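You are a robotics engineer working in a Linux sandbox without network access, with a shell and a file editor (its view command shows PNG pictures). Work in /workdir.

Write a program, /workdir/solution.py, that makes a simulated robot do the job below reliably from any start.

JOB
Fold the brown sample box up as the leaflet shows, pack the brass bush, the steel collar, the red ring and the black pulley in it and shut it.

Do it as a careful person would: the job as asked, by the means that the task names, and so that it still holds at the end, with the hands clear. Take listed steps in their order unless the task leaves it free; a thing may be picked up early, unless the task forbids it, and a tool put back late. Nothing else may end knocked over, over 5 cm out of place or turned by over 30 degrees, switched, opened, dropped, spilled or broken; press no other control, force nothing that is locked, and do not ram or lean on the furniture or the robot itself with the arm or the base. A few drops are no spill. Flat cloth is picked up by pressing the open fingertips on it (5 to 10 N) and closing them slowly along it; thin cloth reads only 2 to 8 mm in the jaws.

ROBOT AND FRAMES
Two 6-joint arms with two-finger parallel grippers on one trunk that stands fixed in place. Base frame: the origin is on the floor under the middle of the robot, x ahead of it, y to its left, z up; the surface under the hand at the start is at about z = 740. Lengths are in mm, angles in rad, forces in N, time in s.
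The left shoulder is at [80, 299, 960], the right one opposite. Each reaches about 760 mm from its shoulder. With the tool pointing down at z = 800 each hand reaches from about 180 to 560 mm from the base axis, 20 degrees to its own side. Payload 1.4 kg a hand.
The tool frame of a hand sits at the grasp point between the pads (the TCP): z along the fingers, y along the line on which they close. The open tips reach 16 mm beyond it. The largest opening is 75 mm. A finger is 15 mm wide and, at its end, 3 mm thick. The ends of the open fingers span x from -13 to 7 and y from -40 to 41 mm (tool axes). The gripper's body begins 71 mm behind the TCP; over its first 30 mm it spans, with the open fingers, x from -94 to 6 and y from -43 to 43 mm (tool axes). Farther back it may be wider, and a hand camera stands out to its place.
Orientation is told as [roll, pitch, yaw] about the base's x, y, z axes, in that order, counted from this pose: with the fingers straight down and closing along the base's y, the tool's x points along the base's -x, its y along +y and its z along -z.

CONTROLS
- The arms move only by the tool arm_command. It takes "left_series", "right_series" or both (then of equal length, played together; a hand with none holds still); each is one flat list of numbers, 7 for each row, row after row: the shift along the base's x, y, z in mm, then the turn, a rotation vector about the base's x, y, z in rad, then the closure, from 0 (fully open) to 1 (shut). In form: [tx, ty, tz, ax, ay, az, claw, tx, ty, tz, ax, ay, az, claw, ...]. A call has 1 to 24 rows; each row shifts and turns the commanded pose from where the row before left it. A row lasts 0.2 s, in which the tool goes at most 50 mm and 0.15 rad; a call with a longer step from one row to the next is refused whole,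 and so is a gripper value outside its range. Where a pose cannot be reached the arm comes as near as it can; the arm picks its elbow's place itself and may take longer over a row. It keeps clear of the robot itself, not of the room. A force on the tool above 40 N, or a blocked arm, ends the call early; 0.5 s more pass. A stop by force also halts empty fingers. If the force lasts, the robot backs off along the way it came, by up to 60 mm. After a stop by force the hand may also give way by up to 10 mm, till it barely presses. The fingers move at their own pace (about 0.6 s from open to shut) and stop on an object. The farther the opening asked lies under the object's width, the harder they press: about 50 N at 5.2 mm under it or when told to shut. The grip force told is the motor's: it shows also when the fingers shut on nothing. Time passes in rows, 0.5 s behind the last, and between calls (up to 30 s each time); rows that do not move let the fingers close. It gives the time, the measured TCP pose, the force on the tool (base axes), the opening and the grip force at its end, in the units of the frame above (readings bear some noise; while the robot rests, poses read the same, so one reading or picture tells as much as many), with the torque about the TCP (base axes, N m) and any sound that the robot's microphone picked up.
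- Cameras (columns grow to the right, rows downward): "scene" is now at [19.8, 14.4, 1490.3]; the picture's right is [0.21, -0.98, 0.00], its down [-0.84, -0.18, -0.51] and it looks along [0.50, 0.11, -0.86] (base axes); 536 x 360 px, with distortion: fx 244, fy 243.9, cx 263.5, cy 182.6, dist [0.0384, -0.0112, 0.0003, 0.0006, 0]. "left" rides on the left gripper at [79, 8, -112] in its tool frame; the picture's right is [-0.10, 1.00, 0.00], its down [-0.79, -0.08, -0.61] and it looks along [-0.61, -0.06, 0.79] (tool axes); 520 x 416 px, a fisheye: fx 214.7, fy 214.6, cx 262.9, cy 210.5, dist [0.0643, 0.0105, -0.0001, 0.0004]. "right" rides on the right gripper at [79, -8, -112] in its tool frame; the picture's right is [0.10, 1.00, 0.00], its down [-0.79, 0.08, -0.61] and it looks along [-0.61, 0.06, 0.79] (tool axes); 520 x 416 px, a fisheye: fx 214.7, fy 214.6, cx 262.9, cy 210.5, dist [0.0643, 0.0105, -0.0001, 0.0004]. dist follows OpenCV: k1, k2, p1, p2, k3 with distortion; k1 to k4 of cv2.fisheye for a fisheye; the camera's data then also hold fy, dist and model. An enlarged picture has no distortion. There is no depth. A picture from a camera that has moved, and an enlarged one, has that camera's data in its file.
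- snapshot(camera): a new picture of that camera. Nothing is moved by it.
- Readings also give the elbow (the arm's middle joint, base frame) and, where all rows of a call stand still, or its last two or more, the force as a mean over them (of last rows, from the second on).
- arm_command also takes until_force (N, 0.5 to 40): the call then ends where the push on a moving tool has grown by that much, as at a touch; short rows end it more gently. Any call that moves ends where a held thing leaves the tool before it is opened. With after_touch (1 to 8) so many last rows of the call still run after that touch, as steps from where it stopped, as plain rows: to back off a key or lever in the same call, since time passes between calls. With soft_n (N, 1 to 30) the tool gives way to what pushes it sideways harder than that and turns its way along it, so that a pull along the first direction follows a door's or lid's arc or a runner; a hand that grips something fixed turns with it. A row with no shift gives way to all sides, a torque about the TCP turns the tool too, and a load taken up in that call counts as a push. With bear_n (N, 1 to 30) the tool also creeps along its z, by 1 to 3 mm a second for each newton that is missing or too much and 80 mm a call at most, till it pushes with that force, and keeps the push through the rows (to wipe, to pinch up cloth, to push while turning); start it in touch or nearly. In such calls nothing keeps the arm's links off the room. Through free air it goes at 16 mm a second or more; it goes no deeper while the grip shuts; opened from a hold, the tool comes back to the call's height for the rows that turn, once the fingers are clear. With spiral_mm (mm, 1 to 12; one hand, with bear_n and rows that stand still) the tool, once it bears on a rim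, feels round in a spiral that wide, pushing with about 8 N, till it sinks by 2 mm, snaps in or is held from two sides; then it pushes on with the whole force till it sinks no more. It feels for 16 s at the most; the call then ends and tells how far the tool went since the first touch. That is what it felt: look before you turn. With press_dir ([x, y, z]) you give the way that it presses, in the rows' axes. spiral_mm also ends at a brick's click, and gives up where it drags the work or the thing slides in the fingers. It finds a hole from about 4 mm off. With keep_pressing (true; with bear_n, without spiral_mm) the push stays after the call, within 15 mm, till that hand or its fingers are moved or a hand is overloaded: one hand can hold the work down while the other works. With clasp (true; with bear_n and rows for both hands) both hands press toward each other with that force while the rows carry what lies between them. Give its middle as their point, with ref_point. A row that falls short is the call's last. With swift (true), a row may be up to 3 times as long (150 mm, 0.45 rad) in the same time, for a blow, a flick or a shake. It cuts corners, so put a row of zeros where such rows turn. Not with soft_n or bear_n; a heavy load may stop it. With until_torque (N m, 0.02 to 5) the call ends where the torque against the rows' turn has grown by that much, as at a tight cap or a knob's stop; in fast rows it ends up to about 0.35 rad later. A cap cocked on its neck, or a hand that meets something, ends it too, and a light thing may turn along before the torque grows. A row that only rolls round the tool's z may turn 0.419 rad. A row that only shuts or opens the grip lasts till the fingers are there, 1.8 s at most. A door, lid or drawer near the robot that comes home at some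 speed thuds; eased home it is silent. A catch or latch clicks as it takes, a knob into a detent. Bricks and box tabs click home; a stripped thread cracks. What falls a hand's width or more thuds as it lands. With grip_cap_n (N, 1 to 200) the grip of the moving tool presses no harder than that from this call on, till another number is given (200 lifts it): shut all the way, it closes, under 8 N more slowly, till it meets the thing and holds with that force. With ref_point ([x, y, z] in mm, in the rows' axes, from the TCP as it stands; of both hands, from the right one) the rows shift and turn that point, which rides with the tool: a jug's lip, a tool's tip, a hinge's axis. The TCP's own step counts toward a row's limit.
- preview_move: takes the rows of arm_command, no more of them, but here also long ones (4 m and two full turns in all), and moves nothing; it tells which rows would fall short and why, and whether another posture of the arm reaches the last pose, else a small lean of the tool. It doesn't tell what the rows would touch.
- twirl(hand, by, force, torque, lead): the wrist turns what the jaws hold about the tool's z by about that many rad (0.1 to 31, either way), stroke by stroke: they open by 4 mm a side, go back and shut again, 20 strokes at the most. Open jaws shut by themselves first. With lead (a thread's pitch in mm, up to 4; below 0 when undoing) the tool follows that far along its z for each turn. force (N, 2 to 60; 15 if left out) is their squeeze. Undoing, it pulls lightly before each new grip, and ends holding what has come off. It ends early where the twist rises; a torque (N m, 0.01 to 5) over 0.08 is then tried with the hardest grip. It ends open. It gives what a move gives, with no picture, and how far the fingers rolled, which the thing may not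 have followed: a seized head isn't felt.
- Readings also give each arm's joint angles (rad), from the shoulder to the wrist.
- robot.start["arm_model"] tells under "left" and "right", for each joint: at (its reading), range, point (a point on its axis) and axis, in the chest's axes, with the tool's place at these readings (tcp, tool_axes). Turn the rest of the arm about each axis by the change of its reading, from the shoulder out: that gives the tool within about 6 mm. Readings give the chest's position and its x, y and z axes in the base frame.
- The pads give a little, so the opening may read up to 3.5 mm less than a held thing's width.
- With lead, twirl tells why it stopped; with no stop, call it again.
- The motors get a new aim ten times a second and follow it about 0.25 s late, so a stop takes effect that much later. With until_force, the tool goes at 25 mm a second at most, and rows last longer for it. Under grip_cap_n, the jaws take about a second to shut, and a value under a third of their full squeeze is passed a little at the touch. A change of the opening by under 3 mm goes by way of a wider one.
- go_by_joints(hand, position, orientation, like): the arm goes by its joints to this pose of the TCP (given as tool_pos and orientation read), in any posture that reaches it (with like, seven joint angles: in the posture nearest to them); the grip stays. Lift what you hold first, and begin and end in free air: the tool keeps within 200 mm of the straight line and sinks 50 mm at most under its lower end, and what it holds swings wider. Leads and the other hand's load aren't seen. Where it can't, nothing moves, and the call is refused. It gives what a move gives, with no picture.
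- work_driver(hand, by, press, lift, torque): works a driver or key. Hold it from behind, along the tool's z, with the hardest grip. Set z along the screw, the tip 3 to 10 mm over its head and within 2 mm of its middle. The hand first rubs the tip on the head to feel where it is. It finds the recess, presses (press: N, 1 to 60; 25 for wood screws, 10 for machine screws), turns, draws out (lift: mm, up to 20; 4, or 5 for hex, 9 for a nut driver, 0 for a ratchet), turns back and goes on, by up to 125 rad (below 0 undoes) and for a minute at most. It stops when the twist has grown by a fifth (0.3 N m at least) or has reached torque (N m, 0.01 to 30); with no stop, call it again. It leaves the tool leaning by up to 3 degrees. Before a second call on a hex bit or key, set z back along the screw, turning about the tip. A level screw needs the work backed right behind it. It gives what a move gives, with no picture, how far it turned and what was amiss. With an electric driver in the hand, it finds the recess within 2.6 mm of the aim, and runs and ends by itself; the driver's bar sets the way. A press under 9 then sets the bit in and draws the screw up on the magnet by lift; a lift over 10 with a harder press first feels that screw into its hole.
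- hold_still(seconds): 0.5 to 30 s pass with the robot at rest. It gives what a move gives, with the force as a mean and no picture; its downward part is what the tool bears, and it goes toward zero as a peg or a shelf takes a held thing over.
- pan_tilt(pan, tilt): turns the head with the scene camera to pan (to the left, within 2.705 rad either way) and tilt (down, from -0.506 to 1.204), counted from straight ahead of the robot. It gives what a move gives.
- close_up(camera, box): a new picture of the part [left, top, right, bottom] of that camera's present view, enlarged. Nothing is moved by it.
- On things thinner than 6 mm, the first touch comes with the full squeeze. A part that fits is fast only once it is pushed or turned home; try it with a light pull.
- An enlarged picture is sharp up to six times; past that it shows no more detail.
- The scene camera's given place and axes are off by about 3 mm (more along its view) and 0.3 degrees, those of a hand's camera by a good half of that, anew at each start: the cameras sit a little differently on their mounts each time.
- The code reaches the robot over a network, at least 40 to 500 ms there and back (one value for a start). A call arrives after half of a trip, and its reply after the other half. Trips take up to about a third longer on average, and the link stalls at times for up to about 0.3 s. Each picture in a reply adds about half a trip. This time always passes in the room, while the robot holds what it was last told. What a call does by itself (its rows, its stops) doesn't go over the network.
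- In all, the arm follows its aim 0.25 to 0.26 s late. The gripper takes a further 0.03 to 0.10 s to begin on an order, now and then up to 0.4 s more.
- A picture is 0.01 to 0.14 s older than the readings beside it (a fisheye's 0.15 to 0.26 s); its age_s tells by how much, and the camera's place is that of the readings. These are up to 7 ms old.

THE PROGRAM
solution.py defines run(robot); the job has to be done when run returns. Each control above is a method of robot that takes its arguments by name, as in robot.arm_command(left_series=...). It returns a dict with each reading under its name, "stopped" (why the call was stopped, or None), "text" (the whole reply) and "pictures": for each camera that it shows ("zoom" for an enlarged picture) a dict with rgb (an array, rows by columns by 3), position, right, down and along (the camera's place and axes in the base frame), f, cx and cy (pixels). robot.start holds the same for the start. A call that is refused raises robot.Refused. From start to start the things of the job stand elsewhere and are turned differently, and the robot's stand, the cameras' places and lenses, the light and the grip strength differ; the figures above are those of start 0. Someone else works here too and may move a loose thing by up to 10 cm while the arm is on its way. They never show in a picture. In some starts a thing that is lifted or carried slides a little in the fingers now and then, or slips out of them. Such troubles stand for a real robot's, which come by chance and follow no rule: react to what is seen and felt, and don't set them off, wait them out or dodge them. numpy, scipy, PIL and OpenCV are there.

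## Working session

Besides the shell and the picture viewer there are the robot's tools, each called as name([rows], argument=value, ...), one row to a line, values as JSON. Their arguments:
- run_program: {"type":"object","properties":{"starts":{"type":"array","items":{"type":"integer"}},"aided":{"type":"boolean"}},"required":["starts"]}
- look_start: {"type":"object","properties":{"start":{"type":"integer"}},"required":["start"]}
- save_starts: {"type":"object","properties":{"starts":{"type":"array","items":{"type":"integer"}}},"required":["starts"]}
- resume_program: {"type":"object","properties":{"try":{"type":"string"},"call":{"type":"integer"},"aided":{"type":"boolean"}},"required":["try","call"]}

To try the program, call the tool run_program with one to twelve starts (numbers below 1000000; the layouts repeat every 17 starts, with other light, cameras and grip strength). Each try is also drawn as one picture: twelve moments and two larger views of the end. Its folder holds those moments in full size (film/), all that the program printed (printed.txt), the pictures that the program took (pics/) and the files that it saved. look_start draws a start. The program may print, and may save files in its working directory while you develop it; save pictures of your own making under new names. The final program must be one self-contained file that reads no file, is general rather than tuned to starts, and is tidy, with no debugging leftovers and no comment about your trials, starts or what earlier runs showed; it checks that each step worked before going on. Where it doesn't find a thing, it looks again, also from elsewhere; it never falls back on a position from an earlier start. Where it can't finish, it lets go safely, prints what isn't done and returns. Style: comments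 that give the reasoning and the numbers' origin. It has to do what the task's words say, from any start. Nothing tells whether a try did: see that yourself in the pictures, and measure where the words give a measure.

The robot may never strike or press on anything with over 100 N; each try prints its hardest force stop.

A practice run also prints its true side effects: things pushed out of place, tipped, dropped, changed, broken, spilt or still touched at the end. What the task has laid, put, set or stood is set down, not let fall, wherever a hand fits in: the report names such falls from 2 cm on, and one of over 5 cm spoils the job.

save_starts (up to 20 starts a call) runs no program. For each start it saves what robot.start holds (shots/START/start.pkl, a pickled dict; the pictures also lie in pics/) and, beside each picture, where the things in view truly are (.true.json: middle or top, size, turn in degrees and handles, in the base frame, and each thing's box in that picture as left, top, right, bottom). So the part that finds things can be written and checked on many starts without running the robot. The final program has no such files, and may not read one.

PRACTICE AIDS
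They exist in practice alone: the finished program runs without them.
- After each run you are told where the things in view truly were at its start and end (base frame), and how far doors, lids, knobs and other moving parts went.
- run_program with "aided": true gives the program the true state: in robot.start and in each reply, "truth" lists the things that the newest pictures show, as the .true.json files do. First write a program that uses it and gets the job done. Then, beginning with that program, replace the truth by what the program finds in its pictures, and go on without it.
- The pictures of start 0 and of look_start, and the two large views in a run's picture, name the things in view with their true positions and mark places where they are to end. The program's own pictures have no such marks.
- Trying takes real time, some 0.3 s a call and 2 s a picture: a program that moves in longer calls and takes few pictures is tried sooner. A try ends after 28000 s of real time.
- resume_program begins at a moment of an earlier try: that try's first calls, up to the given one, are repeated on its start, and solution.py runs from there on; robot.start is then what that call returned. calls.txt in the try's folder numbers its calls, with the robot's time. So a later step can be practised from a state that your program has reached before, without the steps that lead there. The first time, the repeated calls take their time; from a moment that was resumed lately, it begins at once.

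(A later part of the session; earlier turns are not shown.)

```bash
cd /workdir; cat dev/core.py
```

```text
import cv2
import numpy as np
from scipy.spatial import cKDTree
from scipy.spatial.transform import Rotation

rad, deg = np.radians, np.degrees
X, Y, Z = np.eye(3)
HANDS = ('left', 'right')
TABLE = 740.0   # height of the bench top, from the job sheet
CARD = 3.0      # thickness of the board


# ---------------------------------------------------------------- small geometry

def unit(v):
    return v / (np.linalg.norm(v, axis=-1, keepdims=True) + 1e-12)


def turn(axis, angle):
    """Rotation matrix about a unit axis."""
    c, s = np.cos(angle), np.sin(angle)
    x, y, z = axis
    k = 1 - c
    return np.array([[c + x * x * k, x * y * k - z * s, x * z * k + y * s],
                     [y * x * k + z * s, c + y * y * k, y * z * k - x * s],
                     [z * x * k - y * s, z * y * k + x * s, c + z * z * k]])


def from_vector(v):
    angle = np.linalg.norm(v)
    return turn(np.asarray(v) / angle, angle) if angle > 1e-12 else np.eye(3)


def to_vector(R):
    return Rotation.from_matrix(R).as_rotvec()


def in_polygon(poly, pts):
    a, b, y = poly, np.roll(poly, -1, 0), pts[:, 1:2]
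    rise = np.where(b[:, 1] == a[:, 1], 1e-9, b[:, 1] - a[:, 1])
    cross = ((a[:, 1] > y) != (b[:, 1] > y)) & (pts[:, :1] < a[:, 0] + (b[:, 0] - a[:, 0]) * (y - a[:, 1]) / rise)
    return cross.sum(1) % 2 == 1


# ---------------------------------------------------------------- the box

class Panel:
    """One flat piece of the blank. Its hinge runs through `at`; `out` points from there into the piece."""

    def __init__(self, parent, at, out, outline, slots=()):
        self.parent = parent
        self.at, self.out = np.array([*at, 0.]), np.array([*out, 0.])
        self.axis = np.cross(self.out, Z)
        self.poly = np.array(outline, float)
        self.width = ((self.poly - self.at[:2]) @ self.out[:2]).max()
        pts, normals, in_slot = [], [], []
        for k, ring in enumerate([self.poly, *map(np.array, slots)]):
            for a, b in zip(ring, np.roll(ring, -1, 0)):
                length = np.linalg.norm(b - a)
                n = max(1, round(length / 6)) if length > 8 or k else 0
                pts += [[*(a + (b - a) * (i + .5) / n), 0] for i in range(n)]
                normals += [[(b - a)[1] / length, (a - b)[0] / length, 0]] * n
                in_slot += [k > 0] * n
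        self.rim, self.rim_normal, self.in_slot = np.array(pts), np.array(normals), np.array(in_slot)
        low, high = self.poly.min(0) + 2, self.poly.max(0)
        grid = np.mgrid[low[0]:high[0]:9, low[1]:high[1]:9].reshape(2, -1).T
        grid = grid[in_polygon(self.poly, grid)]
        self.face = np.c_[grid, np.zeros(len(grid))]


def cut_pattern():
    """The blank as measured on enlarged pictures (mm). Origin: middle of the floor; v runs toward the lid."""
    def both(half):
        return half + [(-u, v) for u, v in half[::-1]]

    slots = [[(u, -72.7), (u, -68.3), (u + 37, -68.3), (u + 37, -72.7)] for u in (-69, 32)]
    p = {'floor': Panel(None, (0, 0), (0, 1), both([(91.5, -76.5), (91.5, 76.5)]), slots),
         'front': Panel('floor', (0, -76.5), (0, -1), both([(91.5, -125), (91.5, -76.5)])),
         'top': Panel('front', (0, -125), (0, -1), both([(89, -131), (89, -125)])),
         'inner': Panel('top', (0, -131), (0, -1), both(
             [(33.5, -178), (35.5, -181), (65.5, -181), (67.5, -178), (86.3, -178), (88.7, -131)])),
         'back': Panel('floor', (0, 76.5), (0, 1), both([(91.5, 76.5), (91.5, 125)])),
         'lid': Panel('back', (0, 125), (0, 1), both([(87.5, 125), (87.5, 268)])),
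         'flap': Panel('lid', (0, 268), (0, 1), both([(82, 268), (71, 307)]))}
    for s, k in ((1, '+'), (-1, '-')):
        def side(outline):
            return [(s * u, v) for u, v in outline][::s]

        p['side' + k] = Panel('floor', (s * 91.5, 0), (s, 0), side(
            [(91.5, -73.5), (139.5, -73.5), (139.5, 73.5), (91.5, 73.5)]))
        p['front ear' + k] = Panel('side' + k, (s * 116, -73.5), (0, -1), side(
            [(94.5, -133.5), (128, -133.5), (137.5, -113.5), (137.5, -73.5), (94.5, -73.5)]))
        p['back ear' + k] = Panel('side' + k, (s * 116, 73.5), (0, 1), side(
            [(94.5, 73.5), (137.5, 73.5), (137.5, 108.3), (128, 128.3), (94.5, 128.3)]))
        p['wing' + k] = Panel('lid', (s * 87.5, 210), (s, 0), side(
            [(87.5, 130.5), (95, 132), (103, 138), (116, 153), (127, 175), (127, 245), (87.5, 260)]))
    return p


PANELS = cut_pattern()
HINGES = list(PANELS)[1:]


def ancestry(name):
    return [] if name == 'floor' else [name] + ancestry(PANELS[name].parent)


def place_panels(pose, angles):
    """For each panel (R, t) that takes points of the flat pattern (z = 0 mid-card) to the base frame."""
    frames = {'floor': (turn(Z, pose[2]), np.array([pose[0], pose[1], TABLE + CARD / 2]))}
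    for name in HINGES:
        p = PANELS[name]
        R, t = frames[p.parent]
        fold = turn(p.axis, rad(angles[name]))
        frames[name] = R @ fold, t + R @ (p.at - fold @ p.at)
    return frames


def card_depth(frames, eye, pts):
    """How far along the ray from the eye through each point card is first met, in mm past that point."""
    rays = pts - eye
    far = np.linalg.norm(rays, axis=1)
    depth = np.full(len(pts), np.inf)
    for name, (R, t) in frames.items():
        o, d = (eye - t) @ R, rays @ R
        k = (np.sign(o[2]) * CARD / 2 - o[2]) / np.where(abs(d[:, 2]) < 1e-9, 1e-9, d[:, 2])
        hit = (k > 0) & in_polygon(PANELS[name].poly, o[:2] + d[:, :2] * k[:, None])
        depth[hit] = np.minimum(depth[hit], ((k - 1) * far)[hit])
    return depth


# ---------------------------------------------------------------- the arms

class Chain:
    """Kinematics of one arm from robot.start['arm_model']; its third entry is a joint this arm lacks."""
    USED = [0, 1, 3, 4, 5, 6]

    def __init__(self, model, chest):
        self.at, self.range = np.array(model['at'])[self.USED], np.array(model['range'])[self.USED]
        self.point = np.array(model['point'])[self.USED] + chest
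        self.axis = unit(np.array(model['axis'])[self.USED])
        self.tcp = np.array(model['tcp']) + chest
        self.R = Rotation.from_matrix(np.array(model['tool_axes']).T).as_matrix()

    def forward(self, q):
        """TCP, tool axes, and a point on and the direction of every joint's axis."""
        R, t, points, axes = np.eye(3), np.zeros(3), np.empty((6, 3)), np.empty((6, 3))
        for i in range(6):
            points[i], axes[i] = R @ self.point[i] + t, R @ self.axis[i]
            R = R @ turn(self.axis[i], q[i] - self.at[i])
            t = points[i] - R @ self.point[i]
        return R @ self.tcp + t, R @ self.R, points, axes

    def inverse(self, p, R, q, offsets=0):
        """Joint angles nearest to q for a tool pose, and the miss in mm (200 mm stand for 1 rad).
        Where the true angles are off their readings, the joints' ends are off by as much."""
        for _ in range(40):
            p1, R1, points, axes = self.forward(q)
            miss = np.r_[p - p1, 200 * to_vector(R @ R1.T)]
            if np.linalg.norm(miss) < 0.05:
                break
            J = np.c_[np.cross(axes, p1 - points), 200 * axes].T
            step = np.linalg.solve(J.T @ J + 25 * np.eye(6), J.T @ miss)
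            q, before = np.clip(q + step * min(1, 0.5 / abs(step).max()), *self.range.T + offsets), q
            if abs(q - before).max() < 1e-4:
                break
        return q, np.linalg.norm(miss)


def read_pose(reply, hand):
    R = Rotation.from_euler('xyz', reply[hand + '_orientation']).as_matrix() @ np.diag([-1., 1, -1])
    return np.array(reply[hand + '_tool_pos']), R


# ---------------------------------------------------------------- pictures

class View:
    """A picture with its camera. `tint` is about +0.3 on brown card, 0 on grey and -0.3 on the green bench."""

    def __init__(self, picture, cast=None):
        self.data = picture
        self.eye = np.array(picture['position'], float)
        self.R = Rotation.from_matrix(np.array([picture[k] for k in ('right', 'down', 'along')]).T).as_matrix()
        self.rgb = cv2.GaussianBlur(picture['rgb'].astype(np.float32), (0, 0), 0.7)
        r, g, b = np.moveaxis(self.rgb + 8, 2, 0)
        tint, yellow = np.log(r / np.sqrt(g * b)), np.log(g / b)
        if cast is None:
            # Each camera has its own colour cast, but card always lies 0.57 in tint and 0.25 in yellow above
            # the bench: the commonest such pair of colours is those two.
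            count = np.histogram2d(tint[g > 40], yellow[g > 40], (120, 80), [(-0.5, 0.7), (-0.25, 0.55)])[0]
            count = cv2.GaussianBlur(count, (0, 0), 1.5)
            pairs = count[:-57, :-25] * np.sqrt(count[57:, 25:])
            cast = np.array(np.unravel_index(pairs.argmax(), pairs.shape)) / 100 - [0.22, 0.255]
        self.cast = cast
        self.tint, self.yellow = (tint - cast[0]).astype(np.float32), (yellow - cast[1]).astype(np.float32)
        self.warmth = (r * np.exp(-cast[0]) - (g + b) / 2).astype(np.float32)
        self.shade = np.log(r + g + b).astype(np.float32)

    def project(self, pts):
        d = self.data
        x, y, z = np.moveaxis((pts - self.eye) @ self.R, -1, 0)
        k = d.get('dist')
        if d.get('model') == 'fisheye':
            r = np.hypot(x, y) + 1e-9
            t = np.arctan2(r, z)
            scale = t * (1 + k[0] * t ** 2 + k[1] * t ** 4 + k[2] * t ** 6 + k[3] * t ** 8) / r
            a, b = x * scale, y * scale
        else:
            a, b = x / np.maximum(z, 1), y / np.maximum(z, 1)
            if d.get('model') == 'radial':
                r2 = np.minimum(a * a + b * b, 3)
                scale = 1 + k[0] * r2 + k[1] * r2 ** 2 + k[4] * r2 ** 3
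                a, b = (a * scale + 2 * k[2] * a * b + k[3] * (r2 + 2 * a * a),
                        b * scale + k[2] * (r2 + 2 * b * b) + 2 * k[3] * a * b)
        return np.stack([d['f'] * a + d['cx'], d.get('fy', d['f']) * b + d['cy']], -1)

    @staticmethod
    def sample(plane, px):
        """Values of an image plane at pixel positions of shape (n, m, 2); NaN outside the picture."""
        px = px.astype(np.float32)
        return cv2.remap(plane, px[..., 0], px[..., 1], cv2.INTER_LINEAR, borderValue=np.nan)


FREE, ON_CARD, SLOT = range(3)   # what lies behind an edge: the room, more card, the inside of a slot
RECOGNISED = 0.8                 # a right fit meets over 0.9 of the outline, a wrong one seldom this share


def outline(view, frames):
    """Visible points on the card's edges: owner panel, place, pixel, outward image normal, kind of edge."""
    owner = np.concatenate([[i] * len(p.rim) for i, p in enumerate(PANELS.values())])
    slot = np.concatenate([p.in_slot for p in PANELS.values()])
    pts = np.concatenate([PANELS[n].rim @ R.T + t for n, (R, t) in frames.items()])
    out = np.concatenate([PANELS[n].rim_normal @ R.T for n, (R, t) in frames.items()])
    face = np.array([R[:, 2] for R, t in frames.values()])[owner]
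    ray, along = unit(pts - view.eye), np.cross(face, out)
    across = unit(np.cross(along, ray))
    across *= np.sign((across * out).sum(1))[:, None]
    # Of the two corners of the cut edge, the one that sticks out farther makes the outline.
    pts = pts + face * np.where(slot, 1, np.sign((face * across).sum(1)))[:, None] * CARD / 2
    behind = np.minimum(card_depth(frames, view.eye, pts + across), card_depth(frames, view.eye, pts + 5 * across))
    keep = ((behind > np.where(slot, -8, 12)) & (card_depth(frames, view.eye, pts - across) > -8)
            & (abs((along * ray).sum(1)) < 0.95) & (~slot | (np.linalg.norm(pts - view.eye, axis=1) < 1.3 * view.data['f'])))
    kind = np.where(slot, SLOT, np.where(np.isinf(behind), FREE, ON_CARD))
    owner, pts, across, along, kind = (a[keep] for a in (owner, pts, across, along, kind))
    px = view.project(pts)
    tangent = unit(view.project(pts + along) - px)
    normal = np.c_[tangent[:, 1], -tangent[:, 0]]
    normal *= np.sign((normal * (view.project(pts + across) - px)).sum(1))[:, None]
    return owner, pts, px, normal, kind


def edge_strength(view, px, normal, kind, reach):
    """Evidence (0..1) for a card edge at each half pixel within `reach` along the normals."""
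    offsets = np.arange(-reach - 3, reach + 3.01, 0.5)
    line = px[:, None] + offsets[None, :, None] * normal[:, None]
    tint, warmth, shade = (view.sample(plane, line) for plane in (view.tint, view.warmth, view.shade))
    with np.errstate(invalid='ignore'):
        inside, beyond, darker = tint[:, :-12] > 0.15, tint[:, 12:], shade[:, 4:-8] - shade[:, 8:-4]
        # The robot is dark grey: an edge against it is its own outline, not the card's.
        room = (beyond < -0.1) | ((beyond < 0.12) & (shade[:, :-12] - shade[:, 12:] < 0.8))
        step = (warmth[:, 4:-8] - warmth[:, 8:-4]) / (abs(warmth[:, :-12]) + abs(warmth[:, 12:]) + 15)
        evidence = np.choose(kind[:, None], [step * room, abs(darker) * 3 * (beyond > 0.15), darker.clip(0, 0.7)])
    return offsets[6:-6], np.nan_to_num(evidence * inside)


class Tracker:
    """Kalman filter over the box (place, turn, 14 creases) and the errors of both arms and the head camera.

    An arm's error is a set of joint offsets: a lasting part, and a part that holds near the last look only
    (play and sag change with the posture). So a look from a hand gives that hand's place relative to the box.
    """
    POSE, ANGLES, HEAD = slice(0, 3), slice(3, 17), slice(17, 23)
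    LASTING = {'left': slice(23, 29), 'right': slice(29, 35)}
    LOCAL = {'left': slice(35, 41), 'right': slice(41, 47)}
    LOCAL_SPREAD = np.array([.005, .005, .008, .015, .015, .015])

    def __init__(self, chains):
        self.chains = chains
        self.x = np.zeros(47)
        # The job sheet's figures: head camera 3 mm and 0.3 degrees, hands 2 to 6 degrees in all.
        self.P = np.diag(np.r_[20, 20, .1, [.3] * 14, [3] * 3, [.005] * 3, [.02, .03, .03, .05, .03, .03] * 2,
                               self.LOCAL_SPREAD, self.LOCAL_SPREAD] ** 2)
        self.casts = {}

    @property
    def pose(self):
        return self.x[self.POSE]

    @property
    def angles(self):
        return dict(zip(HINGES, self.x[self.ANGLES]))

    def frames(self, **changed):
        return place_panels(self.pose, {**self.angles, **changed})

    def offsets(self, hand):
        return self.x[self.LASTING[hand]] + self.x[self.LOCAL[hand]]

    def forget(self, index, value, spread):
        self.x[index] = value
        self.P[index, :] = self.P[:, index] = 0
        self.P[index, index] = np.square(spread)

    def set_angle(self, name, value, spread):
        self.forget(3 + HINGES.index(name), value, spread)

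    def spread(self, name):
        i = 3 + HINGES.index(name)
        return np.sqrt(self.P[i, i])

    def loosen(self, mm, turned):
        self.P[[0, 1, 2], [0, 1, 2]] += np.square([mm, mm, turned])

    def feel(self, hand, slopes, error):
        """Take in a touch that finds a hand `error` mm off along a direction with these slopes in its joints."""
        row = np.zeros(len(self.x))
        row[self.LASTING[hand]] = row[self.LOCAL[hand]] = slopes
        gain = self.P @ row / (row @ self.P @ row + 1.5 ** 2)
        self.x, self.P = self.x + gain * error, self.P - np.outer(gain, row @ self.P)

    def view(self, picture, camera, q=None):
        """Wrap a new picture; q: the joint readings of the hand that carries the camera."""
        view = View(picture, self.casts.get(camera))
        self.casts[camera] = view.cast
        view.camera, view.q, view.given = camera, q, (view.eye, view.R)
        if camera in HANDS:
            self.forget(np.r_[self.LOCAL[camera]], 0, self.LOCAL_SPREAD)
        self.correct(view)
        return view

    def correct(self, view):
        eye, R = view.given
        if view.camera in HANDS:
            chain = self.chains[view.camera]
            p0, R0 = chain.forward(view.q)[:2]
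            p1, R1, view.points, view.axes = chain.forward(view.q + self.offsets(view.camera))
            view.eye, view.R = p1 + R1 @ R0.T @ (eye - p0), R1 @ R0.T @ R
        else:
            view.eye, view.R = eye + self.x[self.HEAD][:3], from_vector(self.x[self.HEAD][3:]) @ R

    def jacobian(self, view, frames, owner, pts, px, normal):
        """How far each outline point moves along its image normal for a unit change of each state."""
        g = np.stack([((view.project(pts + 0.1 * e) - px) * normal).sum(1) / 0.1 for e in np.eye(3)], 1)

        def swing(point, axis):
            return (np.cross(axis, pts - point) * g).sum(1)

        J = np.zeros((len(pts), len(self.x)))
        J[:, :2], J[:, 2] = g[:, :2], swing(frames['floor'][1], Z)
        for i, name in enumerate(HINGES):
            R, t = frames[name]
            carried = np.array([name in ancestry(other) for other in PANELS])[owner]
            J[:, 3 + i] = carried * rad(swing(R @ PANELS[name].at + t, R @ PANELS[name].axis))
        if view.camera in HANDS:
            J[:, self.LASTING[view.camera]] = J[:, self.LOCAL[view.camera]] = np.stack(
                [-swing(p, a) for p, a in zip(view.points, view.axes)], 1)
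        else:
            J[:, self.HEAD] = -np.c_[g, np.stack([swing(view.eye, e) for e in np.eye(3)], 1)]
        return J

    def fit(self, view, reaches=(24, 16, 10, 6, 4, 3, 2)):
        """Pull the model onto the edges in the picture; returns the share and number of edge points met."""
        x0, weight0 = self.x.copy(), np.linalg.inv(self.P)
        for reach in reaches:
            self.correct(view)
            frames = self.frames()
            owner, pts, px, normal, kind = outline(view, frames)
            if len(pts) < 10:
                self.x = x0
                return 0, 0
            offsets, strength = edge_strength(view, px, normal, kind, reach)
            best = (strength * np.exp(-(offsets / (1.5 * reach)) ** 2)).argmax(1).clip(2, len(offsets) - 3)
            near = np.take_along_axis(strength, best[:, None] + np.arange(-2, 3), 1)
            peak = (near - near[:, 2:3] / 2).clip(0)
            error = offsets[best] + 0.5 * (peak @ np.arange(-2, 3)) / (peak.sum(1) + 1e-9)
            # Card on card is a faint cue that creases and shadows mimic: trust it only close up, and less.
            trust = (near[:, 2] > 0.15) * np.choose(kind, [1, 0.3 * (reach <= 6), 0.6 * (reach <= 10)])
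            J = self.jacobian(view, frames, owner, pts, px, normal)
            sigma, step = max(reach / 3, 0.8), np.zeros(len(x0))
            for _ in range(6):
                # Neighbouring points share their errors, so four of them count as one.
                w = trust / (1 + ((error - J @ step) / (1.5 * sigma)) ** 2) ** 2 / sigma ** 2 / 4
                information = J.T @ (J * w[:, None]) + weight0
                step = np.linalg.solve(information, J.T @ (w * error) - weight0 @ (self.x - x0))
            self.x = self.x + step
        self.P = np.linalg.inv(information)
        self.correct(view)
        met = (trust > 0) & (abs(error - J @ step) < 1.5)
        # A point that should be card but shows bench, or the other way round, speaks against the fit.
        with np.errstate(invalid='ignore'):
            tint = view.sample(view.tint, px[:, None] + np.array([-4, 4])[None, :, None] * normal[:, None])
            wrong = (kind != SLOT) & (tint[:, 0] < -0.15) | (kind == FREE) & (tint[:, 1] > 0.2)
        return met.sum() / max(1, met.sum() + (wrong & ~met).sum()), int((met & (kind != ON_CARD)).sum())

    def follow(self, view):
        """Fit a picture; where that goes badly, try again with more doubt about the creases and the place.
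        A fit that stays bad is not believed. Returns the share of the outline that was met."""
        x0, P0, best = self.x, self.P, (0, self.x, self.P)
        for doubt, radius in ((0, 0), (1, 0), (1, 48), (1, 132)):
            self.x, self.P = x0.copy(), P0.copy()
            self.loosen(12 * doubt, 0.06 * doubt)
            for i, (name, angle) in enumerate(self.angles.items(), 3):
                if doubt and self.spread(name) > 3:
                    self.set_angle(name, angle, 25)
                elif angle > 5:
                    # A folded crease creeps, and a neighbour's fold may have pushed it.
                    self.P[i, i] += (6 if doubt else 1) ** 2
            if radius:
                self.correct(view)
                self.search(view, self.pose[:2], radius, self.pose[2] + rad(np.arange(-4, 5) * radius / 22))
            share, count = self.fit(view)
            if count > 30 and share > best[0] + 0.02:
                best = share, self.x, self.P
            if best[0] > 0.93:
                break
        self.x, self.P = best[1:] if best[0] > RECOGNISED else (x0, P0)
        self.correct(view)
        self.share = best[0], count, doubt + radius
        return best[0]

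    def choose(self, views, guesses):
        """Of several guesses at some creases' angles, go on with the one that fits the pictures best."""
        x0, P0, outcomes = self.x, self.P, []
        for guess in guesses:
            self.x, self.P = x0.copy(), P0.copy()
            for name, angle in guess.items():
                self.set_angle(name, angle, 8)
            outcomes.append((sum(self.follow(view) for view in views), self.x, self.P))
        _, self.x, self.P = max(outcomes, key=lambda outcome: outcome[0])

    def search(self, view, centre, radius, turns):
        """Coarse place and turn of the box from its colour: card inside the outline, none just outside."""
        frames = place_panels((0, 0, 0), self.angles)
        inner = np.concatenate([PANELS[n].face @ R.T + t for n, (R, t) in frames.items()])[::4]
        outer = np.concatenate([(PANELS[n].rim + 12 * PANELS[n].rim_normal) @ R.T + t
                                for n, (R, t) in frames.items()])
        evidence = np.clip(view.tint / 0.2, -1, 1)
        best = (-np.inf, None)
        for pitch, spin in ((12, turns), (4, rad([-4, -2, 0, 2, 4]))):
            shifts = np.mgrid[-radius:radius + 1:pitch, -radius:radius + 1:pitch, :1].reshape(3, -1).T + [*centre, 0]
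            for yaw in spin + (0 if best[1] is None else best[1][2]):
                R = turn(Z, yaw)
                rim = outer[np.isinf(card_depth(frames, (view.eye - [*centre, 0]) @ R, outer))][::2]
                seen = [np.nan_to_num(view.sample(evidence, view.project(p @ R.T + shifts[:, None])))
                        for p in (inner, rim)]
                score = seen[0].mean(1) - seen[1].mean(1)
                if score.max() > best[0]:
                    best = score.max(), np.r_[shifts[score.argmax(), :2], yaw]
            centre, radius = best[1][:2], 12
        self.forget(np.arange(3), best[1], [8, 8, 0.04])
        return best[0]


# ---------------------------------------------------------------- the parts

# Radius and height of the widest face that shows from above (the bush's is its foot flange), height of the
# fingertips that hold it (on that flange), and its width there. Measured on enlarged pictures.
PARTS = {'brass bush': (21, 3, 3, 28), 'steel collar': (20, 17, 0, 40),
         'red ring': (23, 18, 0, 46), 'black pulley': (24, 18, 0, 48)}
ROUND = np.array([turn(Z, a) @ X for a in np.arange(20) * np.pi / 10])


def likeness(view, name, places, within, without):
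    """How well the picture shows a part standing at each place: its colour so many mm within its rim and the
    ground's so many without. Gives the share of the rim where both hold, and the mean step in colour there.
    Places above the bench's top are on card."""
    radius, height = PARTS[name][:2]

    def colours(r, up):
        px = view.project(places[:, None] + r * ROUND + up * Z)
        return np.nan_to_num([view.sample(plane, px) for plane in (view.tint, view.yellow, view.shade)])

    tint, yellow, shade = colours(radius - within, height)
    beyond = colours(radius + without, 19 * ((places - view.eye) @ ROUND.T > 0)[..., None])
    brighter = shade - beyond[2]
    # Glare may wash the bench's green out; close up, where little else can mimic a part, less of it will do.
    close = np.linalg.norm(places - view.eye, axis=1, keepdims=True) < 1.3 * view.data['f']
    card, bench = (beyond[0] > 0.17) & (beyond[0] < 0.5), beyond[0] < np.where(close, -0.11, -0.16)
    # A part on the bench may stand close beside the blank; between the two colours lies a blurred seam.
    ground = np.where(places[:, 2:] > TABLE + 1, card, np.maximum(bench, 0.7 * card))
    if name == 'brass bush':
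        colour = (yellow > 0.36) & (tint > 0.3)
    elif name == 'red ring':
        colour = (tint > 0.5) & (yellow < 0.3)
    else:
        # Steel and the pulley's glossy top both mirror the room. From afar the one is light and the other dark;
        # close up the surer sign is the collar's wide bore, where the pulley has a plain face.
        change = abs(colours(radius - 6, height) - colours(8.5, height))
        plain = ((change[0] < 0.08) & (change[2] < 0.2)).mean(1, keepdims=True)
        solid, bored = close & (plain > 0.6), close & (plain < 0.4)
        colour = ((abs(tint) < 0.17) & (bored | ~solid & (brighter > -0.3)) if name == 'steel collar'
                  else (tint < 0.12) & (solid & (tint > -0.1) | ~bored & (brighter < -0.25)))
    step = np.linalg.norm([tint - beyond[0], yellow - beyond[1], 0.4 * brighter], axis=0)
    return (colour * ground * np.tanh(step / np.where(close, 0.07, 0.12))).mean(1), (colour * ground * step).mean(1)


def find_part(view, name, centre, reach, taken=()):
    """Where the part stands, within `reach` (x, y) of `centre` and not on a place that another one has taken,
    and how sure that is (0..1)."""
    places = np.mgrid[-reach[0]:reach[0] + 1:5, -reach[1]:reach[1] + 1:5, :1].reshape(3, -1).T + centre
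    for other in taken:
        places = places[np.linalg.norm(places - other, axis=1) > 28]
    # Colours bleed over some three pixels, which from afar is a centimetre.
    pixel = np.linalg.norm(centre - view.eye) / view.data['f']
    score = np.concatenate([likeness(view, name, some, 6, 4 + 2.5 * pixel)[0] for some in np.array_split(places, 4)])
    places = places[score.argmax()] + np.mgrid[-10:11, -10:11, :1].reshape(3, -1).T
    pixel = np.linalg.norm(places[0] - view.eye) / view.data['f']
    sharp = likeness(view, name, places, 1.5 + pixel, 1.5 + pixel)[1]
    weight = (sharp - 0.85 * sharp.max()).clip(1e-9)
    return weight @ places / weight.sum(), score.max()
```

```bash
cd /workdir; cat dev/rig.py; cat dev/head.txt dev/tail.txt dev/build.py; grep -n "bush" runs/091_start130/log.txt | head -60; ls runs/091_start130 | head -20
```

```text
import re
import time
from contextlib import suppress
from core import *

# ---------------------------------------------------------------- moving

TIP = np.array([0, 0, 16.])                         # end of the shut fingers, in the tool frame
STIFFNESS = np.array([80, 80, 80, 10, 10, 10]) * 1e3  # N mm per rad, from how far a pushing arm trails its aim
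DOWN = np.diag([-1., 1, -1])                        # tool axes with the fingers straight down
SHORT = r'(left|right) hand out of reach.*?\(row (\d+): .*?short by ([\d.]+) mm and ([\d.]+) rad'


class Trouble(Exception):
    """A move or a step did not go as planned."""


def leaning(yaw, lean=0, toward=0):
    """Tool turned by yaw about the vertical, its body then leant toward a compass direction (all degrees)."""
    return from_vector(rad(lean) * turn(Z, rad(toward)) @ Y) @ turn(Z, rad(yaw)) @ DOWN


class Rig:
    """The robot, with what has been seen of its errors and of the box."""

    def __init__(self, robot):
        self.robot, self.reply = robot, robot.start
        chest = np.array(robot.start['chest position'])
        self.chains = {h: Chain(robot.start['arm_model'][h], chest) for h in HANDS}
        self.box = Tracker(self.chains)
        self.sent = {h: read_pose(self.reply, h) for h in HANDS}
        self.opening = {h: 75. for h in HANDS}
        self.lag = {h: np.zeros(6) for h in HANDS}
        self.clicks = 0

    def call(self, name, **arguments):
        try:
            reply = getattr(self.robot, name)(**arguments)
        except self.robot.Refused as refusal:
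            raise Trouble(str(refusal))
        self.reply = {**self.reply, **reply}
        self.clicks += sum(line.count('click') for line in re.findall(r'heard:.*', reply['text']))
        return reply

    def joints(self, hand):
        read = np.array(self.reply[hand + '_joint angles'])[Chain.USED]
        return self.chains[hand].inverse(*read_pose(self.reply, hand), read)[0]

    def width(self, hand):
        return self.reply[hand + '_grip_width']

    def where(self, hand, at=TIP):
        """True place of a point of the tool, and the tool's true axes."""
        p, R = self.chains[hand].forward(self.joints(hand) + self.box.offsets(hand))[:2]
        return p + R @ at, R

    def touched(self, hand, at):
        """A point of the tool stands on the bench; under a light load it reads 1.5 mm too deep."""
        point = self.where(hand, at)[0]
        points, axes = self.chains[hand].forward(self.joints(hand) + self.box.offsets(hand))[2:]
        self.box.feel(hand, np.cross(axes, point - points)[:, 2], TABLE - 1.5 - point[2])

    def picture(self, camera):
        # A hand camera's picture is up to 0.26 s old: it must not date from the end of the last move.
        time.sleep(0.3)
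        picture = self.call('snapshot', camera=camera)['pictures'][camera]
        return self.box.view(picture, camera, self.joints(camera) if camera in HANDS else None)

    def look(self, camera):
        """Bring the box up to date from a new picture; the head camera helps where a hand's has lost it."""
        for eye in (camera, 'scene', camera):
            if self.box.follow(self.picture(eye)) > RECOGNISED and eye == camera:
                return
        raise Trouble('the box is not recognised')

    def solve(self, hand, point, R, at=TIP):
        """True joint angles that put the tool point `at` on `point`; None where there are none."""
        now = self.joints(hand)
        for seed in (now, np.r_[now[:5], 0]):
            q, miss = self.chains[hand].inverse(point - R @ at, R, seed, self.box.offsets(hand))
            if miss < 1:
                return q

    def reaches(self, hand, poses, spare=0.06):
        """Whether all (point, R) are within reach with `spare` rad left in each joint for sag and pushing."""
        low, high = self.chains[hand].range.T + self.box.offsets(hand)
        solutions = (self.solve(hand, *pose) for pose in poses)
        return all(q is not None and (q > low + spare).all() and (q < high - spare).all() for q in solutions)

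    def aim(self, hand, point, R, at=TIP, force=None, moment=0, opening=None):
        """The pose to send so that the tool point `at` truly comes to `point` and exerts a force (N) and a
        moment (N mm) there: the joints are springs, so each is sent its torque's worth beyond the place."""
        chain, q = self.chains[hand], self.solve(hand, point, R, at)
        if q is None:
            raise Trouble(f'the {hand} hand does not reach {np.round(point)}')
        if force is not None:
            points, axes = chain.forward(q)[2:]
            q = q + (axes * (np.cross(point - points, force) + moment)).sum(1) / STIFFNESS
        return *chain.forward(q - self.box.offsets(hand) + self.lag[hand])[:2], opening

    def steps(self, hand, way, step, spin):
        """A way cut into aims that lie at most `step` mm and `spin` rad apart."""
        (p, R), opening, aims = self.sent[hand], self.opening[hand], []
        for p1, R1, opening1 in way:
            opening1 = opening if opening1 is None else opening1
            swing = to_vector(R1 @ R.T)
            n = int(max(1, np.ceil(np.linalg.norm(p1 - p) / step), np.ceil(np.linalg.norm(swing) / spin)))
            # The fingers open in step with the way, but shut in one go: only that gives their full squeeze.
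            first = min(opening1, max(opening, self.width(hand))) if opening1 > opening else opening1
            aims += [(p + k * (p1 - p), from_vector(k * swing) @ R, first + k * (opening1 - first))
                     for k in np.arange(1, n + 1) / n]
            p, R, opening = p1, R1, opening1
        return aims

    def rows(self, hand, aims):
        before = [self.sent[hand], *aims]
        return [float(x) for (p1, R1, opening), (p, R, *_) in zip(aims, before)
                for x in (*p1 - p, *to_vector(R1 @ R.T), np.clip(1 - opening / 75, 0, 1))]

    def move(self, ways, step=45, spin=0.14, **options):
        """Send each hand along its way, a list of aims, by at most `step` mm and `spin` rad a row."""
        shortfalls = 0
        while any(ways.values()):
            ways = {h: self.steps(h, way or [(*self.sent[h], None)], step, spin) for h, way in ways.items()}
            count = min(24, max(map(len, ways.values())))
            part = {h: (way + way[-1:] * count)[:count] for h, way in ways.items()}
            reply = self.call('arm_command', **{h + '_series': self.rows(h, part[h]) for h in ways}, **options)
            short = {h: (int(row), float(mm), float(angle)) for h, row, mm, angle in re.findall(SHORT, reply['text'])}
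            # A row that falls short is the call's last, and the aim stays at the nearest pose within reach.
            count = min([count] + [row for row, _, _ in short.values()])
            for h in ways:
                (p, R, self.opening[h]), (p1, R1) = part[h][count - 1], read_pose(reply, h)
                _, mm, angle = short.get(h, (0, 0, 0))
                self.sent[h] = p + mm * unit(p1 - p), from_vector(angle * unit(to_vector(R1 @ R.T))) @ R
            if 'commanded pose is now the measured' in reply['text']:
                # A stop takes the load off both arms; one that only holds the work down has to bear on it again.
                idle = {h: [(*self.sent[h], None)] for h in HANDS if h not in ways}
                self.sent = {h: read_pose(reply, h) for h in HANDS}
                self.move(idle, step=6)
            # Aims lie beyond their poses by the load's worth, and ways through the air have room to spare.
            shortfalls += bool(short)
            if reply['stopped'] or shortfalls > 12 or any(mm > (25 if step > 30 else 8) or angle > 0.15
                                                          for _, mm, angle in short.values()):
                raise Trouble(reply['stopped'] or 'a pose was out of reach')
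            ways = {h: way[count:] for h, way in ways.items()}

    def meets_body(self, hand, point, R, at):
        """Whether the robot would refuse to press down at a pose because the hand comes too near its trunk."""
        way = self.route(hand, point + 50 * Z, R, at, 75)[:-2] + [self.aim(hand, point, R, at, -4 * Z, opening=75)]
        rows = self.rows(hand, self.steps(hand, way, np.inf, np.inf))
        return "robot's body" in self.call('preview_move', **{hand + '_series': rows})['text']

    def push(self, hand, way, **options):
        """A move on which card may spring out of the jaws: that stops the robot, but here it is no loss."""
        for _ in range(4):
            try:
                return self.move({hand: way}, **options)
            except Trouble as trouble:
                if 'left the tool' not in str(trouble):
                    raise
                way = way[-1:]

    def wait(self, seconds):
        self.call('hold_still', seconds=seconds)

    def grip(self, hand, opening, **options):
        self.move({hand: [(*self.sent[hand], opening)]}, **options)

    def route(self, hand, point, R, at=TIP, opening=None, clear=70):
        """Aims that take the hand up till its tips are `clear` mm over the bench, across and down to a pose.
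        The way across is straight in the joints, so that no joint meets its end on it."""
        chain, now = self.chains[hand], self.joints(hand)
        level = TABLE + clear + (chain.forward(now + self.lag[hand])[0] - self.where(hand, 0 * Z)[0])[2]

        def raised(p, R):
            return p + Z * max(0, level - (p + R @ TIP)[2]), R

        goal = self.aim(hand, point, R, at, opening=opening)
        first = chain.inverse(*raised(*self.sent[hand]), now)[0]
        last = chain.inverse(*raised(*goal[:2]), self.solve(hand, point, R, at))[0]
        count = int(abs(last - first).max() / 0.4) + 2
        way = [(*raised(*chain.forward(q)[:2]), None) for q in np.linspace(first, last, count)]
        # The goal is repeated for two rows, in which the arm comes to rest.
        return way[:-1] + [(*way[-1][:2], opening)] + [goal] * 3

    def learn_lag(self, hand):
        """In free air the gap between the aim and the reading is sag and friction; later aims allow for it."""
        q = self.joints(hand)
        self.lag[hand] = self.chains[hand].inverse(*self.sent[hand], q)[0] - q

    def travel(self, hand, point, R, at=TIP, opening=None, clear=70):
        self.move({hand: self.route(hand, point, R, at, opening, clear)}, grip_cap_n=200)
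        self.learn_lag(hand)

    def settle(self, hand, point, R, at=TIP, within=1.5, tries=2):
        """Go the last bit to a pose in free air and work off what sag and friction leave of the way."""
        for _ in range(tries):
            self.move({hand: [self.aim(hand, point, R, at)] * 2}, step=15)
            self.learn_lag(hand)
            if np.linalg.norm(self.where(hand, at)[0] - point) < within:
                break
"""Folds the brown sample box, packs the four turned parts into it and shuts it."""
import re
import time
from contextlib import suppress

import cv2
import numpy as np
from scipy.spatial import cKDTree
from scipy.spatial.transform import Rotation
def run(robot):
    job = Job(Rig(robot))
    try:
        job.do()
    except Trouble as trouble:
        job.back_off()
        print('Not finished:', trouble)
"""dev modules -> one file without the dev calls"""
import re,sys
parts=[]
for f in ('core','rig','steps','parts','shut'):
    s=open(f'/workdir/dev/{f}.py').read()
    s=s.split('\n\ndef where_from')[0]
    s=re.sub(r'^(from|import) .*\n','',s,flags=re.M)
    s=re.sub(r'^ *(self\.)?rig\.(report|snap|note_part|say)\(.*\n','',s,flags=re.M)
    parts.append(s.strip('\n'))
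head=open('/workdir/dev/head.txt').read();tail=open('/workdir/dev/tail.txt').read()
open(sys.argv[1],'w').write(head+'\n'+'\n\n\n'.join(parts)+'\n\n\n'+tail)
3:  !! 2 brass bush scene 0.12
10:  !! 3 brass bush left 1.00
11:    3 part brass bush left [474.3 364.3  -0. ] err [-0.7  3.3] true z (10.0, 0)
266:  !! 616 brass bush scene 0.36
273:  !! 617 brass bush left 1.00
274:    617 part brass bush left [472.7 364.4  -0. ] err [-2.3  3.4] true z (10.0, 0)
314:  !! 692 brass bush scene 0.29
321:  !! 693 brass bush left 1.00
322:    693 part brass bush left [470.7 368.4  -0. ] err [-4.3  7.4] true z (10.0, 0)
399:  !! 848 brass bush left 1.00
400:    848 part brass bush left [419.4 287.5  -0. ] err [-6.6  8.5] true z (10.0, 0)
401:  !! 850 brass bush left 0.22
402:    850 part brass bush left None err None true z (10.0, 0)
403:  !! 850 the brass bush is not where it was
405:  !! 853 brass bush scene 0.14
407:  !! 854 brass bush left 0.65
409:  !! 855 brass bush right 0.12
411:  !! 857 brass bush scene 0.13
413:  !! 858 brass bush left 0.68
415:  !! 859 brass bush right 0.17
417:  !! 861 brass bush right 0.10
418:    861 part brass bush right None err None true z (10.0, 0)
420:  !! 863 brass bush scene 0.14
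422:  !! 864 brass bush left 0.58
424:  !! 865 brass bush right 0.13
426:  !! 867 brass bush scene 0.14
428:  !! 868 brass bush left 0.64
430:  !! 869 brass bush right 0.25
431:  !! 869 TROUBLE not found: brass bush @ fill:236 pack:294 survey:78
437:  !! 876 brass bush scene 0.50
439:  !! 877 brass bush left 1.00
440:    877 part brass bush left [422.4 281.7   0. ] err [-3.6  2.7] true z (10.0, 0)
441:  !! 879 brass bush left 0.10
442:    879 part brass bush left None err None true z (10.0, 0)
443:  !! 879 the brass bush is not where it was
445:  !! 882 brass bush scene 0.14
447:  !! 883 brass bush left 0.64
449:  !! 884 brass bush right 0.10
451:  !! 886 brass bush scene 0.14
453:  !! 887 brass bush left 0.68
455:  !! 888 brass bush right 0.15
457:  !! 890 brass bush right 0.10
458:    890 part brass bush right None err None true z (10.0, 0)
460:  !! 892 brass bush scene 0.14
462:  !! 893 brass bush left 0.67
464:  !! 894 brass bush right 0.12
466:  !! 896 brass bush scene 0.10
468:  !! 897 brass bush left 0.66
470:  !! 898 brass bush right 0.19
471:  !! 898 TROUBLE not found: brass bush @ fill:236 pack:294 survey:78
477:  !! 905 brass bush scene 0.50
479:  !! 906 brass bush left 1.00
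480:    906 part brass bush left [422.6 281.5   0. ] err [-3.4  2.5] true z (10.0, 0)
481:  !! 908 brass bush left 0.15
482:    908 part brass bush left None err None true z (10.0, 0)
483:  !! 908 the brass bush is not where it was
485:  !! 911 brass bush scene 0.13
487:  !! 912 brass bush left 0.63
489:  !! 913 brass bush right 0.07
491:  !! 915 brass bush scene 0.10
calls.txt
film
film.png
log.txt
ov002.png
ov003.png
ov004.png
ov008.png
ov024.png
ov026.png
ov044.png
ov047.png
ov063.png
ov066.png
ov067.png
ov071.png
ov073.png
ov076.png
ov078.png
ov090.png
```

```bash
cd /workdir; sed -n 385,432p runs/091_start130/log.txt | cut -c1-220; ls runs/091_start130 | grep -E 'ov8(4|5|6)|view8(4|5|6)'; ls runs/091_start130/pics | grep -E '^8(4|5)'
```

```text
  look right 0.99 132 d0 #815 t1264 box 389,-8,1 (true 393,-12,0 z1 tilt0) fr=89(90) to=81(80) in=107(99) ba=30(25) fl=80(79) s+=90(89) fe+=93(90) be+=84(81) w+=82(79) s-=89(89) fe-=86(90) be-=84(81) w-=79(79)
    819 set 4.1 red ring w44.4 g55 F [-0.8 -0.9  6.2] M [1.7 0.  0.4] 
  !! 823 red ring right 1.00
    823 part red ring right [353.6 -35.9   3. ] err [-5.4  5.1] true z (12.0, 0)
  !! 826 black pulley left 1.00
    826 part black pulley left [386.  345.4   0. ] err [-12.    6.4] true z (9.0, 0)
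    829 ground -2.2 black pulley w72.0 g0 F [-1.5 -1.   7. ] M [1.6 0.3 0.2] 
  !! 829 black pulley left 1.00
    829 part black pulley left [386.9 345.5   0. ] err [-11.1   6.5] true z (9.0, 0)
    834 gripped [ 0.9 -0.4  1. ] black pulley w46.5 g55 F [ 0.7 -1.   1.7] M [-0.6  0.2 -0.2] 
  look left 1.00 126 d1 #837 t1299 box 390,-7,0 (true 393,-12,0 z1 tilt0) fr=91(90) to=84(80) in=107(99) ba=23(25) fl=80(79) s+=90(89) fe+=93(90) be+=82(81) w+=81(79) s-=89(89) fe-=86(90) be-=81(81) w-=81(79)
    841 set 0.5 black pulley w46.5 g55 F [0.5 0.  7.8] M [-1.   1.6 -0.2] 
  !! 845 black pulley left 1.00
    845 part black pulley left [418.8  20.3   3. ] err [-4.2  3.3] true z (12.0, 0)
  !! 848 brass bush left 1.00
    848 part brass bush left [419.4 287.5  -0. ] err [-6.6  8.5] true z (10.0, 0)
  !! 850 brass bush left 0.22
    850 part brass bush left None err None true z (10.0, 0)
  !! 850 the brass bush is not where it was
  look scene 0.98 267 d0 #853 t1328 box 390,-9,360 (true 393,-12,0 z1 tilt0) fr=90(90) to=82(80) in=110(99) ba=23(25) fl=79(79) s+=90(89) fe+=93(90) be+=81(81) w+=82(79) s-=88(89) fe-=85(90) be-=81(81) w-=81(79)
  !! 853 brass bush scene 0.14
  look left 1.00 252 d0 #854 t1328 box 390,-9,360 (true 393,-12,0 z1 tilt0) fr=90(90) to=83(80) in=109(99) ba=24(25) fl=79(79) s+=90(89) fe+=93(90) be+=81(81) w+=81(79) s-=88(89) fe-=85(90) be-=81(81) w-=79(79)
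  !! 854 brass bush left 0.65
  look right 1.00 149 d0 #855 t1328 box 391,-9,360 (true 393,-12,0 z1 tilt0) fr=90(90) to=80(80) in=111(99) ba=23(25) fl=79(79) s+=90(89) fe+=93(90) be+=81(81) w+=81(79) s-=88(89) fe-=85(90) be-=81(81) w-=79(79)
  !! 855 brass bush right 0.12
  look scene 0.98 268 d0 #857 t1332 box 391,-9,360 (true 393,-12,0 z1 tilt0) fr=90(90) to=80(80) in=111(99) ba=24(25) fl=79(79) s+=90(89) fe+=93(90) be+=81(81) w+=81(79) s-=87(89) fe-=86(90) be-=81(81) w-=80(79)
  !! 857 brass bush scene 0.13
  look left 1.00 228 d0 #858 t1332 box 391,-9,360 (true 393,-12,0 z1 tilt0) fr=90(90) to=80(80) in=110(99) ba=23(25) fl=79(79) s+=90(89) fe+=93(90) be+=80(81) w+=81(79) s-=87(89) fe-=85(90) be-=81(81) w-=79(79)
  !! 858 brass bush left 0.68
  look right 0.96 208 d0 #859 t1332 box 391,-9,360 (true 393,-12,0 z1 tilt0) fr=90(90) to=80(80) in=110(99) ba=24(25) fl=79(79) s+=90(89) fe+=93(90) be+=81(81) w+=81(79) s-=88(89) fe-=86(90) be-=81(81) w-=79(79)
  !! 859 brass bush right 0.17
  look right 1.00 89 d0 #861 t1338 box 390,-9,360 (true 393,-12,0 z1 tilt0) fr=90(90) to=78(80) in=112(99) ba=24(25) fl=79(79) s+=90(89) fe+=93(90) be+=80(81) w+=81(79) s-=88(89) fe-=86(90) be-=81(81) w-=79(79)
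  !! 861 brass bush right 0.10
    861 part brass bush right None err None true z (10.0, 0)
  look scene 0.99 239 d0 #863 t1343 box 390,-9,360 (true 393,-12,0 z1 tilt0) fr=90(90) to=77(80) in=112(99) ba=24(25) fl=80(79) s+=90(89) fe+=93(90) be+=81(81) w+=81(79) s-=87(89) fe-=86(90) be-=81(81) w-=79(79)
  !! 863 brass bush scene 0.14
  look left 0.98 259 d0 #864 t1343 box 390,-9,360 (true 393,-12,0 z1 tilt0) fr=90(90) to=78(80) in=112(99) ba=24(25) fl=79(79) s+=91(89) fe+=93(90) be+=80(81) w+=81(79) s-=87(89) fe-=86(90) be-=81(81) w-=79(79)
  !! 864 brass bush left 0.58
  look right 0.99 208 d0 #865 t1343 box 390,-9,360 (true 393,-12,0 z1 tilt0) fr=90(90) to=78(80) in=111(99) ba=24(25) fl=79(79) s+=91(89) fe+=93(90) be+=80(81) w+=81(79) s-=88(89) fe-=85(90) be-=82(81) w-=79(79)
  !! 865 brass bush right 0.13
  look scene 0.98 268 d0 #867 t1347 box 390,-9,360 (true 393,-12,0 z1 tilt0) fr=90(90) to=78(80) in=111(99) ba=24(25) fl=79(79) s+=90(89) fe+=93(90) be+=80(81) w+=82(79) s-=88(89) fe-=85(90) be-=82(81) w-=80(79)
  !! 867 brass bush scene 0.14
  look left 0.99 208 d0 #868 t1347 box 390,-9,360 (true 393,-12,0 z1 tilt0) fr=90(90) to=78(80) in=111(99) ba=24(25) fl=79(79) s+=90(89) fe+=93(90) be+=80(81) w+=81(79) s-=88(89) fe-=86(90) be-=81(81) w-=80(79)
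  !! 868 brass bush left 0.64
  look right 1.00 153 d0 #869 t1347 box 390,-9,360 (true 393,-12,0 z1 tilt0) fr=90(90) to=77(80) in=111(99) ba=24(25) fl=79(79) s+=91(89) fe+=93(90) be+=80(81) w+=82(79) s-=87(89) fe-=86(90) be-=82(81) w-=80(79)
  !! 869 brass bush right 0.25
  !! 869 TROUBLE not found: brass bush @ fill:236 pack:294 survey:78
  look scene 0.98 271 d0 #874 t1354 box 390,-10,360 (true 393,-12,0 z1 tilt0) fr=90(90) to=77(80) in=112(99) ba=24(25) fl=79(79) s+=90(89) fe+=93(90) be+=80(81) w+=82(79) s-=87(89) fe-=86(90) be-=82(81) w-=80(79)
ov845.png
ov848.png
ov850.png
ov853.png
ov854.png
ov855.png
ov857.png
ov858.png
ov859.png
ov861.png
ov863.png
ov864.png
ov865.png
ov867.png
ov868.png
ov869.png
view845.pkl
view848.pkl
view850.pkl
view853.pkl
view854.pkl
view855.pkl
view857.pkl
view858.pkl
view859.pkl
view861.pkl
view863.pkl
view864.pkl
view865.pkl
view867.pkl
view868.pkl
view869.pkl
848_right.json
848_right.png
856_right.json
856_right.png
859_right.json
859_right.png
```

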